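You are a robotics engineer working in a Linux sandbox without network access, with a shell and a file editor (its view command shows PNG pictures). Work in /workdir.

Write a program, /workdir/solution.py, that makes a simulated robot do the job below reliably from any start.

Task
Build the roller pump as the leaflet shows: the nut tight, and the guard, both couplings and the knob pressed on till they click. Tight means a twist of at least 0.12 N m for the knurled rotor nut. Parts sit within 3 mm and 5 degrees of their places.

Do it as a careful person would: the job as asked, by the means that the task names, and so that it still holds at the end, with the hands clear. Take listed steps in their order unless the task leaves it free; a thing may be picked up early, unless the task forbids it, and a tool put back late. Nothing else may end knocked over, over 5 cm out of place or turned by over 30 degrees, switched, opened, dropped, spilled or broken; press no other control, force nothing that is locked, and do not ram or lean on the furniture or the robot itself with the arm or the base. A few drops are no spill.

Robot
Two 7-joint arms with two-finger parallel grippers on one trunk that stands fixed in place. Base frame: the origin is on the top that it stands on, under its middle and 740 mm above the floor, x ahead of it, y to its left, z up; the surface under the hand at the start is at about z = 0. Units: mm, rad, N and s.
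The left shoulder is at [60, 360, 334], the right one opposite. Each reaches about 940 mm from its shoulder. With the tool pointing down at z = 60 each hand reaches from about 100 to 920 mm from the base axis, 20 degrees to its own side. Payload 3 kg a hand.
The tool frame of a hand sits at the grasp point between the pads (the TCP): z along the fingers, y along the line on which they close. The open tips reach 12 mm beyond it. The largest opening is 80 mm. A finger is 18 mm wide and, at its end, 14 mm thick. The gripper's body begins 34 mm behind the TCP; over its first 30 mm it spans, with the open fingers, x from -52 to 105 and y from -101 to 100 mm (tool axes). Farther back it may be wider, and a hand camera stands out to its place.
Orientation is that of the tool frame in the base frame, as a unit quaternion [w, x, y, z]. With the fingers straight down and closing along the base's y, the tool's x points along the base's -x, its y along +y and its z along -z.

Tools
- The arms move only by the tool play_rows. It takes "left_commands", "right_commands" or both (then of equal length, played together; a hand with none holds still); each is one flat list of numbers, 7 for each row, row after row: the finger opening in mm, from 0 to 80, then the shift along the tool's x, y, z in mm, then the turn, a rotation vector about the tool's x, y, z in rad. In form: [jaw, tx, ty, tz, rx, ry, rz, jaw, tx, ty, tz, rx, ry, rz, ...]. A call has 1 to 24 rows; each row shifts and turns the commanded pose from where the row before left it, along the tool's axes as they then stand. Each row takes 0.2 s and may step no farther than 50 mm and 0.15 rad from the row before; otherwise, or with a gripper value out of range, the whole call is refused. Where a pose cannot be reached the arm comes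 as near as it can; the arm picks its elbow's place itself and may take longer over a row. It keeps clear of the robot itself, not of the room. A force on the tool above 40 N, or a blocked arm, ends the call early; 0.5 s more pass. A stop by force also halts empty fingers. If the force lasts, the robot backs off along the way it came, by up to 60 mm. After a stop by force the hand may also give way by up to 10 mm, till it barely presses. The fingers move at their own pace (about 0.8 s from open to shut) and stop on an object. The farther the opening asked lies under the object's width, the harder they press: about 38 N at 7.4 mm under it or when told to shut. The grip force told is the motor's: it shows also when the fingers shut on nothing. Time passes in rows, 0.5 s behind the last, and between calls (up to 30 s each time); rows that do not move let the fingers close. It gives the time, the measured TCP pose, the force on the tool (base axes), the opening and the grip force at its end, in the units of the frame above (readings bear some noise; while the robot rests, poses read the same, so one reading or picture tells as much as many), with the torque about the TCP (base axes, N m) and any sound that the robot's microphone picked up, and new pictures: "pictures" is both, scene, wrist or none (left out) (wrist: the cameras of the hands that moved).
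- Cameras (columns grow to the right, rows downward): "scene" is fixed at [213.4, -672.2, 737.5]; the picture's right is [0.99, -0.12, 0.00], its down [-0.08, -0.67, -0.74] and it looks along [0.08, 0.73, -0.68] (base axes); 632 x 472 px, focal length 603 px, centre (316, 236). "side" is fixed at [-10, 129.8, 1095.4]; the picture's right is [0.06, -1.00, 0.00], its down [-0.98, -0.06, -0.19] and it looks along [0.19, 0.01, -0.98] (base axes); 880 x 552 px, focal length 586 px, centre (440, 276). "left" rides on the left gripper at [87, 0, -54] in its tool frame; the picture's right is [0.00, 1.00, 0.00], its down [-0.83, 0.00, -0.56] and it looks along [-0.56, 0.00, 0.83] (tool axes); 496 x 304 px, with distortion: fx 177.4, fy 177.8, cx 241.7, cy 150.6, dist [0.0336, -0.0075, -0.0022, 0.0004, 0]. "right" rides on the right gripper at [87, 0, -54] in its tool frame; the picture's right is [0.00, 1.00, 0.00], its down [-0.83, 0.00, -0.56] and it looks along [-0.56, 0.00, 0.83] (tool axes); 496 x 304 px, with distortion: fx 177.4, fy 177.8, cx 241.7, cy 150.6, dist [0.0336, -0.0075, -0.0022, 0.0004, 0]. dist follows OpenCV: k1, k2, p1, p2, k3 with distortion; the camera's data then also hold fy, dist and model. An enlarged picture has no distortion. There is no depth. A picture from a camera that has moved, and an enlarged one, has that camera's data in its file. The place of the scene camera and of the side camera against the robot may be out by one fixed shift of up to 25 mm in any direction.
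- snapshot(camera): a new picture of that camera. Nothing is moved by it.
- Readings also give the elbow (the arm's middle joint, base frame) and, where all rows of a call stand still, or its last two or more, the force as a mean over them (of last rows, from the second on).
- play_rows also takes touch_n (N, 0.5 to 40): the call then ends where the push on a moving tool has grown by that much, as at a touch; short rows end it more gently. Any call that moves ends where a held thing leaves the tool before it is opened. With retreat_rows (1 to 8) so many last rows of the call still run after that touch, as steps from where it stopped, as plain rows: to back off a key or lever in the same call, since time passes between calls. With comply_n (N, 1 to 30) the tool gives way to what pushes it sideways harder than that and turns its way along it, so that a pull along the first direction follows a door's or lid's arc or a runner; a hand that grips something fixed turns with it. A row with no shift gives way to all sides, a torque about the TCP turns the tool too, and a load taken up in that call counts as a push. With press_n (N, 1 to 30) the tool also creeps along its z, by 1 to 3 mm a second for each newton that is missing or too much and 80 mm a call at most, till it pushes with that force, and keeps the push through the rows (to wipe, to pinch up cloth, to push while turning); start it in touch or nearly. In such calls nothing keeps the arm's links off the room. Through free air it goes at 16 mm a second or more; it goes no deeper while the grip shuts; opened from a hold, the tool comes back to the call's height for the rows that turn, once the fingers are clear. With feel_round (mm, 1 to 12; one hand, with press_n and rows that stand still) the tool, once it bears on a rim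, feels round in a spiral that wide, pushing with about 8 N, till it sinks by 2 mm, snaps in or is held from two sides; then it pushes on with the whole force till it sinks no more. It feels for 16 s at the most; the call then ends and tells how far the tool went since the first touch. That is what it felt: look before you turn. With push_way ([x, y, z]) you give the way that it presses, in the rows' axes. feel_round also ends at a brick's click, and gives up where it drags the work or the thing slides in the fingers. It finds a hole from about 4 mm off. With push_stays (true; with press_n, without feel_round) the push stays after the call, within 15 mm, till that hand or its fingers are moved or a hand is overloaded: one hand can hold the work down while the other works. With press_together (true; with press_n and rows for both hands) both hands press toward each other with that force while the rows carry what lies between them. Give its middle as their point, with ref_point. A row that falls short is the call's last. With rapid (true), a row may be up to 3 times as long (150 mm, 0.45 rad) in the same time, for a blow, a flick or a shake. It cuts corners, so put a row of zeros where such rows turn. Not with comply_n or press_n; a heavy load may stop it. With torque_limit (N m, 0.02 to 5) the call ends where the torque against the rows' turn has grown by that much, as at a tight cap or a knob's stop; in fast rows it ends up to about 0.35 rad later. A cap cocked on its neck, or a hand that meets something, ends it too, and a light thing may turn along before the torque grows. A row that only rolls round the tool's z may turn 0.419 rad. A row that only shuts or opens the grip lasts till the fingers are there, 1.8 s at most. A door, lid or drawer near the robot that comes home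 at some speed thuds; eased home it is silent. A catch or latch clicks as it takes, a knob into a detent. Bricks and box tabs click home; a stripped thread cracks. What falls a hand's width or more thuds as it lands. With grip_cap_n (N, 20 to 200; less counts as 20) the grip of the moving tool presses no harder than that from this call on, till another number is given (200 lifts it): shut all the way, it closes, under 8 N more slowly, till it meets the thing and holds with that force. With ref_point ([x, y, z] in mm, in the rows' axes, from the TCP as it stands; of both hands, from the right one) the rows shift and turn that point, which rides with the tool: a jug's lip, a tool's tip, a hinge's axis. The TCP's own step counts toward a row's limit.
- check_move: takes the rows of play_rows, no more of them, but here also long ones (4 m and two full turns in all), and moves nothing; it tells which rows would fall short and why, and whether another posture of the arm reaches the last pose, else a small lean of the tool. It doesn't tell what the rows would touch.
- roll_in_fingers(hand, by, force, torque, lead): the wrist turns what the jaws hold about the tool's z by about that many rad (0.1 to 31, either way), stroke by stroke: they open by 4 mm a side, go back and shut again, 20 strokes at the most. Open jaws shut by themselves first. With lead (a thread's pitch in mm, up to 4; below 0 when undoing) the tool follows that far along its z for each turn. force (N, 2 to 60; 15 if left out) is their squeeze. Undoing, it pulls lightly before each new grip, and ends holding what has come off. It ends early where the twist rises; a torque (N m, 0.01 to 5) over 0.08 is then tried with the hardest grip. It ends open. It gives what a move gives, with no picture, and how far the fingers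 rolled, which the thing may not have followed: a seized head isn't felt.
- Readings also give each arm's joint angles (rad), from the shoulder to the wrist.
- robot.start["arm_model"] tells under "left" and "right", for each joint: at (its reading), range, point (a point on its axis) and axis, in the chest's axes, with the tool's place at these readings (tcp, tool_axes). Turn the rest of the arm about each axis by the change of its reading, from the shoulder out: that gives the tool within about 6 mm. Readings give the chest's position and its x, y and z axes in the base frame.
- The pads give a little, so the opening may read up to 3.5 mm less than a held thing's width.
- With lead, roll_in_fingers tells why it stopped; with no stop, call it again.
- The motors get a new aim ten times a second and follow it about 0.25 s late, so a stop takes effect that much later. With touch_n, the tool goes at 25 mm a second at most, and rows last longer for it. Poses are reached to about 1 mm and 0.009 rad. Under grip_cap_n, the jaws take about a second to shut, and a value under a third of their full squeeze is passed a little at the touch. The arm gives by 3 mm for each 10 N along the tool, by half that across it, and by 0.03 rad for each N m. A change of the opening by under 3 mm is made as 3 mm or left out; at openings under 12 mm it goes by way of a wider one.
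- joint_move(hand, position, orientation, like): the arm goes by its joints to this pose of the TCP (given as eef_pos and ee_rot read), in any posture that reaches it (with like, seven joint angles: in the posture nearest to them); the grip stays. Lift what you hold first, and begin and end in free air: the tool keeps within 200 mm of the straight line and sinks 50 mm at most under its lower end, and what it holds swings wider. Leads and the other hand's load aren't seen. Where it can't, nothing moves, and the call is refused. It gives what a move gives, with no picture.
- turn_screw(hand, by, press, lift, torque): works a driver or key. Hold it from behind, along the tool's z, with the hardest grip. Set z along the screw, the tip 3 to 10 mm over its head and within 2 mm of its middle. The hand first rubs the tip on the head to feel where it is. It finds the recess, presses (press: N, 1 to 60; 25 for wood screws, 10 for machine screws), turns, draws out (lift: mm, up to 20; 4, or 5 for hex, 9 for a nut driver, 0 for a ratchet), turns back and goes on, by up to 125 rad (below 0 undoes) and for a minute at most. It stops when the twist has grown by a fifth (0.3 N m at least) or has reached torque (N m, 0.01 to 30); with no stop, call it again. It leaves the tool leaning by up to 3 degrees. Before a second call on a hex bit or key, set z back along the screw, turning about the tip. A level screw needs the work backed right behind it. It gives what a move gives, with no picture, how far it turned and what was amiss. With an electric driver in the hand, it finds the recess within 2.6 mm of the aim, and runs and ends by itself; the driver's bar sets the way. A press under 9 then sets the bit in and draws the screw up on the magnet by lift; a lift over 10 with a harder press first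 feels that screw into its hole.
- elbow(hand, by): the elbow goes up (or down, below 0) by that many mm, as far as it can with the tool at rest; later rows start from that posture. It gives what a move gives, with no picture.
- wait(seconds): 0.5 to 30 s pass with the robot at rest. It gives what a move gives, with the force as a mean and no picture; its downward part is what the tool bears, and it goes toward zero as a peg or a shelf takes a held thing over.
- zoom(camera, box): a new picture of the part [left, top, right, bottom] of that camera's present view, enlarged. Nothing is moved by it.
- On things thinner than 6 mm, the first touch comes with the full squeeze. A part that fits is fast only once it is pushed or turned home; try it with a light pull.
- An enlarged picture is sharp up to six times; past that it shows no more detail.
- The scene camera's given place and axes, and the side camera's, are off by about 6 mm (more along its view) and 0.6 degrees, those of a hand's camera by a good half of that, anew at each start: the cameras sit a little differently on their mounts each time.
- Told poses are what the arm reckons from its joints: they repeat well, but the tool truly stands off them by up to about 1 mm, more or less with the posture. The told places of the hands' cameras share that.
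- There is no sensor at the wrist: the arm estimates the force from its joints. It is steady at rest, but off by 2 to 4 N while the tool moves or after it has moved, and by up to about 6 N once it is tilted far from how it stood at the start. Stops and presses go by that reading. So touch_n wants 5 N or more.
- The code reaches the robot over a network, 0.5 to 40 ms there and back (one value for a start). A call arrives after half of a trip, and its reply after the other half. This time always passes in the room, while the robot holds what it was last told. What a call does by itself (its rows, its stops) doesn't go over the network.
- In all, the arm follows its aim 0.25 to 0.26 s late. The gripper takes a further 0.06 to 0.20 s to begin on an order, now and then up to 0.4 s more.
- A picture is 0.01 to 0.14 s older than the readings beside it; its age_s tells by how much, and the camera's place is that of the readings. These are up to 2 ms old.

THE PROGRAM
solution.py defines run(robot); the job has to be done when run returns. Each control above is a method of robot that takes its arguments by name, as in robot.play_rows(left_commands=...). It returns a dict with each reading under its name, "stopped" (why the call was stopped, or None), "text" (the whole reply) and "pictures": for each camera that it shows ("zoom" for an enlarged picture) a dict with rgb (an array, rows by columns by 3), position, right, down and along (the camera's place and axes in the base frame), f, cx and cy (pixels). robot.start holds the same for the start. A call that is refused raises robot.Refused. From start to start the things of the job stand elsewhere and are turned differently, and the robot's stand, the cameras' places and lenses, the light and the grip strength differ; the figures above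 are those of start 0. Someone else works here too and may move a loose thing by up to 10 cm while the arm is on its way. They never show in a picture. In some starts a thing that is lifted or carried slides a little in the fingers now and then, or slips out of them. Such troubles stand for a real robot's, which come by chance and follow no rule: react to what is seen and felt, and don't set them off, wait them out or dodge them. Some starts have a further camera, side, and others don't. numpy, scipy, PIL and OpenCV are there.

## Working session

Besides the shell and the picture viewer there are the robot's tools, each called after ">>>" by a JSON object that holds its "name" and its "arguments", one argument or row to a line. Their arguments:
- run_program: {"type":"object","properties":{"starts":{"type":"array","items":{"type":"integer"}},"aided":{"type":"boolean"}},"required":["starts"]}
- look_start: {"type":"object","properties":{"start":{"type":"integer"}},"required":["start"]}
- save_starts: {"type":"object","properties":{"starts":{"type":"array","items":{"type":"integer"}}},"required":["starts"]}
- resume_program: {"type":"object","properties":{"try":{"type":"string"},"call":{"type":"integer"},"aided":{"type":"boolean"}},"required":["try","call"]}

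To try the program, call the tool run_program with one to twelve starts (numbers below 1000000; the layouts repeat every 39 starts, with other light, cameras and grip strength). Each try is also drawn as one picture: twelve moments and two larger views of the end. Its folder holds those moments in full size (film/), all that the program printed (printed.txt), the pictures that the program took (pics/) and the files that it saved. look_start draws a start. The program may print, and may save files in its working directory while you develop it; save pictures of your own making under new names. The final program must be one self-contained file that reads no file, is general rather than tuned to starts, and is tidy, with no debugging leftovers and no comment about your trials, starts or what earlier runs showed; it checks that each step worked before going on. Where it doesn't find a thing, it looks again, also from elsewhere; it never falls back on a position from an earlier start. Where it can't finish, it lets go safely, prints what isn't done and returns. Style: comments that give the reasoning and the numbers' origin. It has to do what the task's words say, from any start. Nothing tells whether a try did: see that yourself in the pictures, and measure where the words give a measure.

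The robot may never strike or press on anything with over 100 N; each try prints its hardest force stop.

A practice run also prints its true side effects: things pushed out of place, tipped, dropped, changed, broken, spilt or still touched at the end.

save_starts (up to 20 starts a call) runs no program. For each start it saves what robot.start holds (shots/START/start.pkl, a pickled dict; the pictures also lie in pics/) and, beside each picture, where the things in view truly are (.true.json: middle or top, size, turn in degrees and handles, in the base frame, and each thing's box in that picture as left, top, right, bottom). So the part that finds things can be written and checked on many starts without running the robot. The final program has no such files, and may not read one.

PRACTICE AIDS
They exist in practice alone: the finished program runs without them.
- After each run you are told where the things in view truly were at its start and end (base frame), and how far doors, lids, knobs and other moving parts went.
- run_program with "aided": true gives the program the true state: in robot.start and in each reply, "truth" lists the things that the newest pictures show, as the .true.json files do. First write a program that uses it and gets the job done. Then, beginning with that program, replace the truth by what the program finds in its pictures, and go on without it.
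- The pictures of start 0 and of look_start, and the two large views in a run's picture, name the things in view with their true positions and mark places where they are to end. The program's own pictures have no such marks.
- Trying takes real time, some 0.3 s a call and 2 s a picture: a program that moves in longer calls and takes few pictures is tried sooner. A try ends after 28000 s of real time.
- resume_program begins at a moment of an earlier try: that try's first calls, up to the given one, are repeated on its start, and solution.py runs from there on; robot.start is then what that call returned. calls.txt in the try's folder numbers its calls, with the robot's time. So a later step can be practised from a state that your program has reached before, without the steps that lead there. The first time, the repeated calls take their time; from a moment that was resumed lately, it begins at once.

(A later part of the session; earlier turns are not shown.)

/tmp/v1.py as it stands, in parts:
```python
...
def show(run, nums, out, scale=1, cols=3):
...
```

View /tmp/show.png

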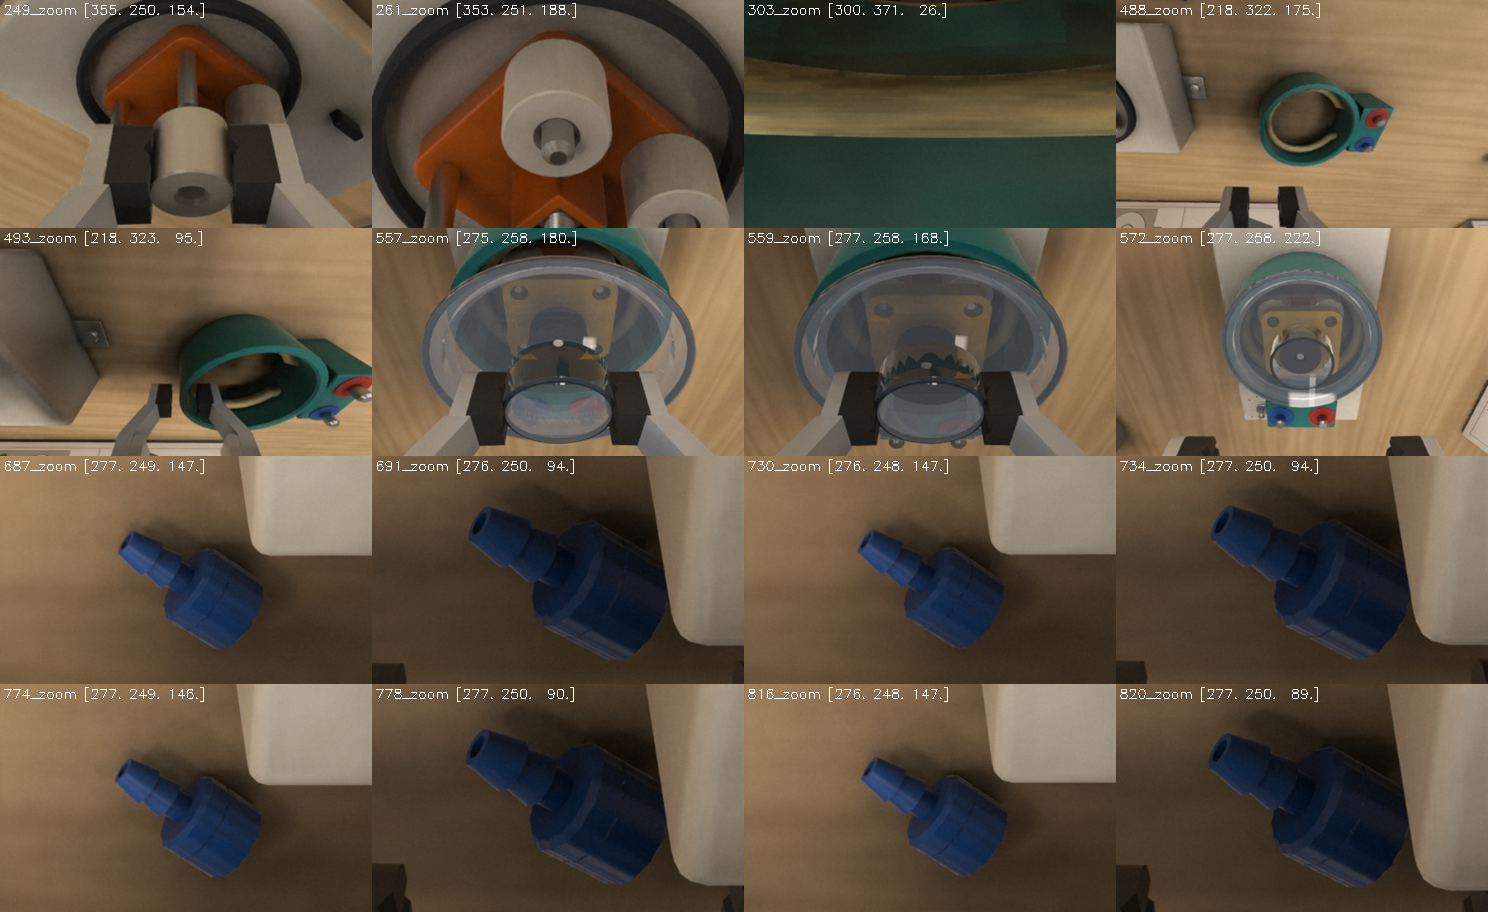

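>>> {"name": "run_program", "arguments": {
  "starts": [91]
}}

```text
start 91: the program ran to its end; ended at 851 s after 506 calls; force stops 0; side effects: none; picture: runs/058_start91/film.png
truly, at the start (base frame, mm): pump rotor middle [151.0, -1.0, 16.0], turned 78.0 degrees; nylon roller middle [290.0, 214.0, 9.0], turned 98.0 degrees; nylon roller middle [143.0, 171.0, 9.0], turned -78.0 degrees; nylon roller middle [250.0, 199.0, 9.0], turned 11.0 degrees; nylon roller middle [461.0, 256.0, 9.0], turned 67.0 degrees; rotor plate middle [454.0, 135.0, 4.0], turned 85.0 degrees; hose cassette middle [431.0, -20.0, 25.0], turned 107.0 degrees; knurled rotor nut middle [373.0, 200.0, 7.0], turned -29.0 degrees; rotor guard middle [140.0, -114.0, 12.0], turned -154.0 degrees; inlet coupling middle [294.0, -142.0, 9.0], turned -36.0 degrees; outlet coupling middle [229.0, -246.0, 9.0], turned -104.0 degrees; speed knob middle [420.0, -256.0, 9.0], turned -19.0 degrees; pump leaflet middle [621.0, 5.0, 133.0], turned -91.0 degrees
truly, at the end (base frame, mm): pump rotor middle [275.0, 72.0, 64.0], turned 1.0 degrees; nylon roller middle [258.0, 89.0, 65.0], turned -24.0 degrees; nylon roller middle [292.0, 89.0, 65.0], turned -121.0 degrees; nylon roller middle [258.0, 55.0, 65.0], turned 162.0 degrees; nylon roller middle [292.0, 56.0, 65.0], turned -129.0 degrees; rotor plate middle [275.0, 72.0, 78.0], turned 0.0 degrees; hose cassette middle [275.0, 58.0, 71.0], turned -90.0 degrees; knurled rotor nut middle [275.0, 72.0, 90.0], turned -59.0 degrees; rotor guard middle [275.0, 71.0, 93.0], turned -153.0 degrees; inlet coupling middle [260.0, 10.0, 101.0], turned -119.0 degrees; outlet coupling middle [291.0, 10.0, 101.0], turned -89.0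 degrees; speed knob middle [239.0, -22.0, 57.0], turned -4.0 degrees; pond sample flask middle [190.0, -705.0, 9.0], turned -86.0 degrees; filtered sample flask middle [290.0, -705.0, 9.0], turned -95.0 degrees; main board middle [275.0, 675.0, 25.0], turned -90.0 degrees; white sample box inner wall middle [240.0, -832.0, 2.0], turned to -0.0 degrees (shut 90.0, open 0.0)
truly, parts that move: white sample box inner wall turns from 90 (shut) to 0 (open) degrees: -0 at the start, -0 to -0 on the way, -0 at the end; white sample box wall top turns from 90 (shut) to 0 (open) degrees: -0 at the start, -0 to -0 on the way, -0 at the end
Trying again: the roller was not between the fingers.
```

```bash
cd /workdir; md5sum solution.py runs/05[678]_start*/solution.py | awk '{print $1}' | sort | uniq -c; grep -nEi "open\(|pickle|#DEV|truth|start [0-9]|run 0|trial" solution.py; python3 - <<'EOF'
import cv2, glob, numpy as np
ims=[]
for d in sorted(glob.glob('runs/05[678]_start*')):
    im=cv2.imread(d+'/film.png')[600:,40:600]
    im=cv2.resize(cv2.imread(sorted(glob.glob(d+'/film/11_*.png'))[0])[40:300,200:480],(308,286),interpolation=cv2.INTER_CUBIC)
    cv2.putText(im,d.split('start')[1],(4,18),0,0.6,(255,255,255),2); ims.append(im)
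cv2.imwrite('/tmp/show.png',np.vstack([np.hstack(ims[:5]),np.hstack(ims[5:])]))
EOF
```

```text
     11 309defa0fb329b43b2562d9f73e525bd
```

View /tmp/show.png

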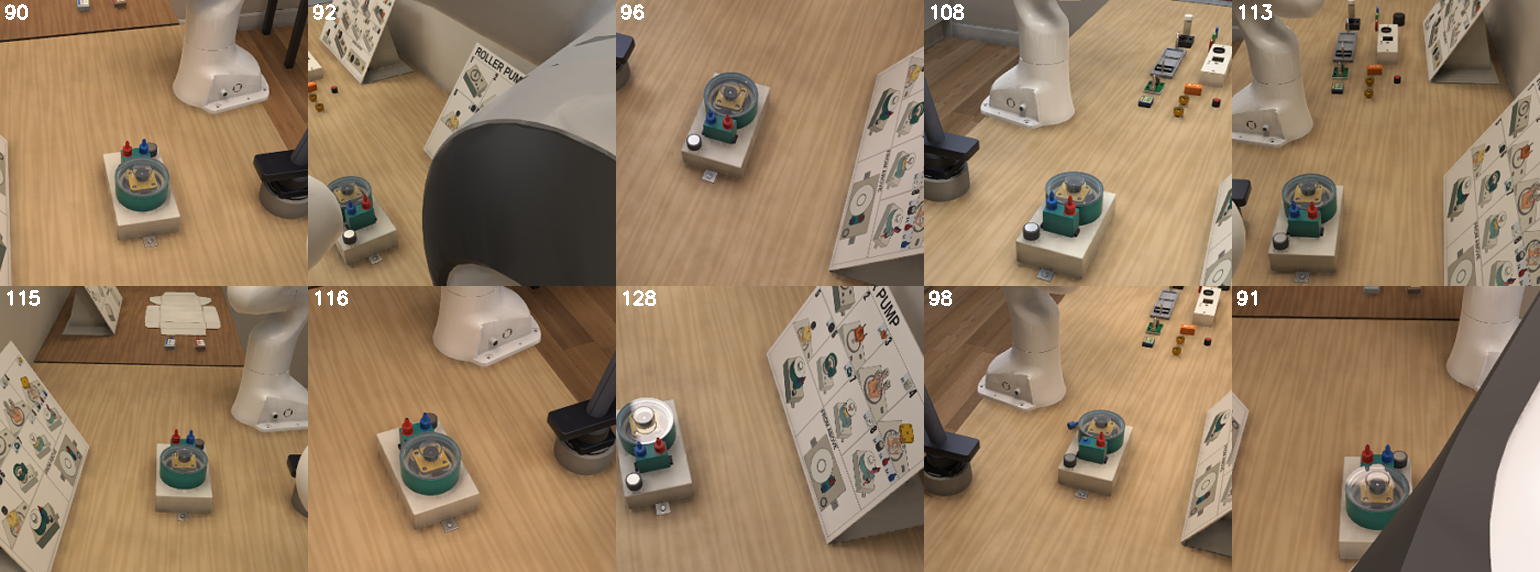

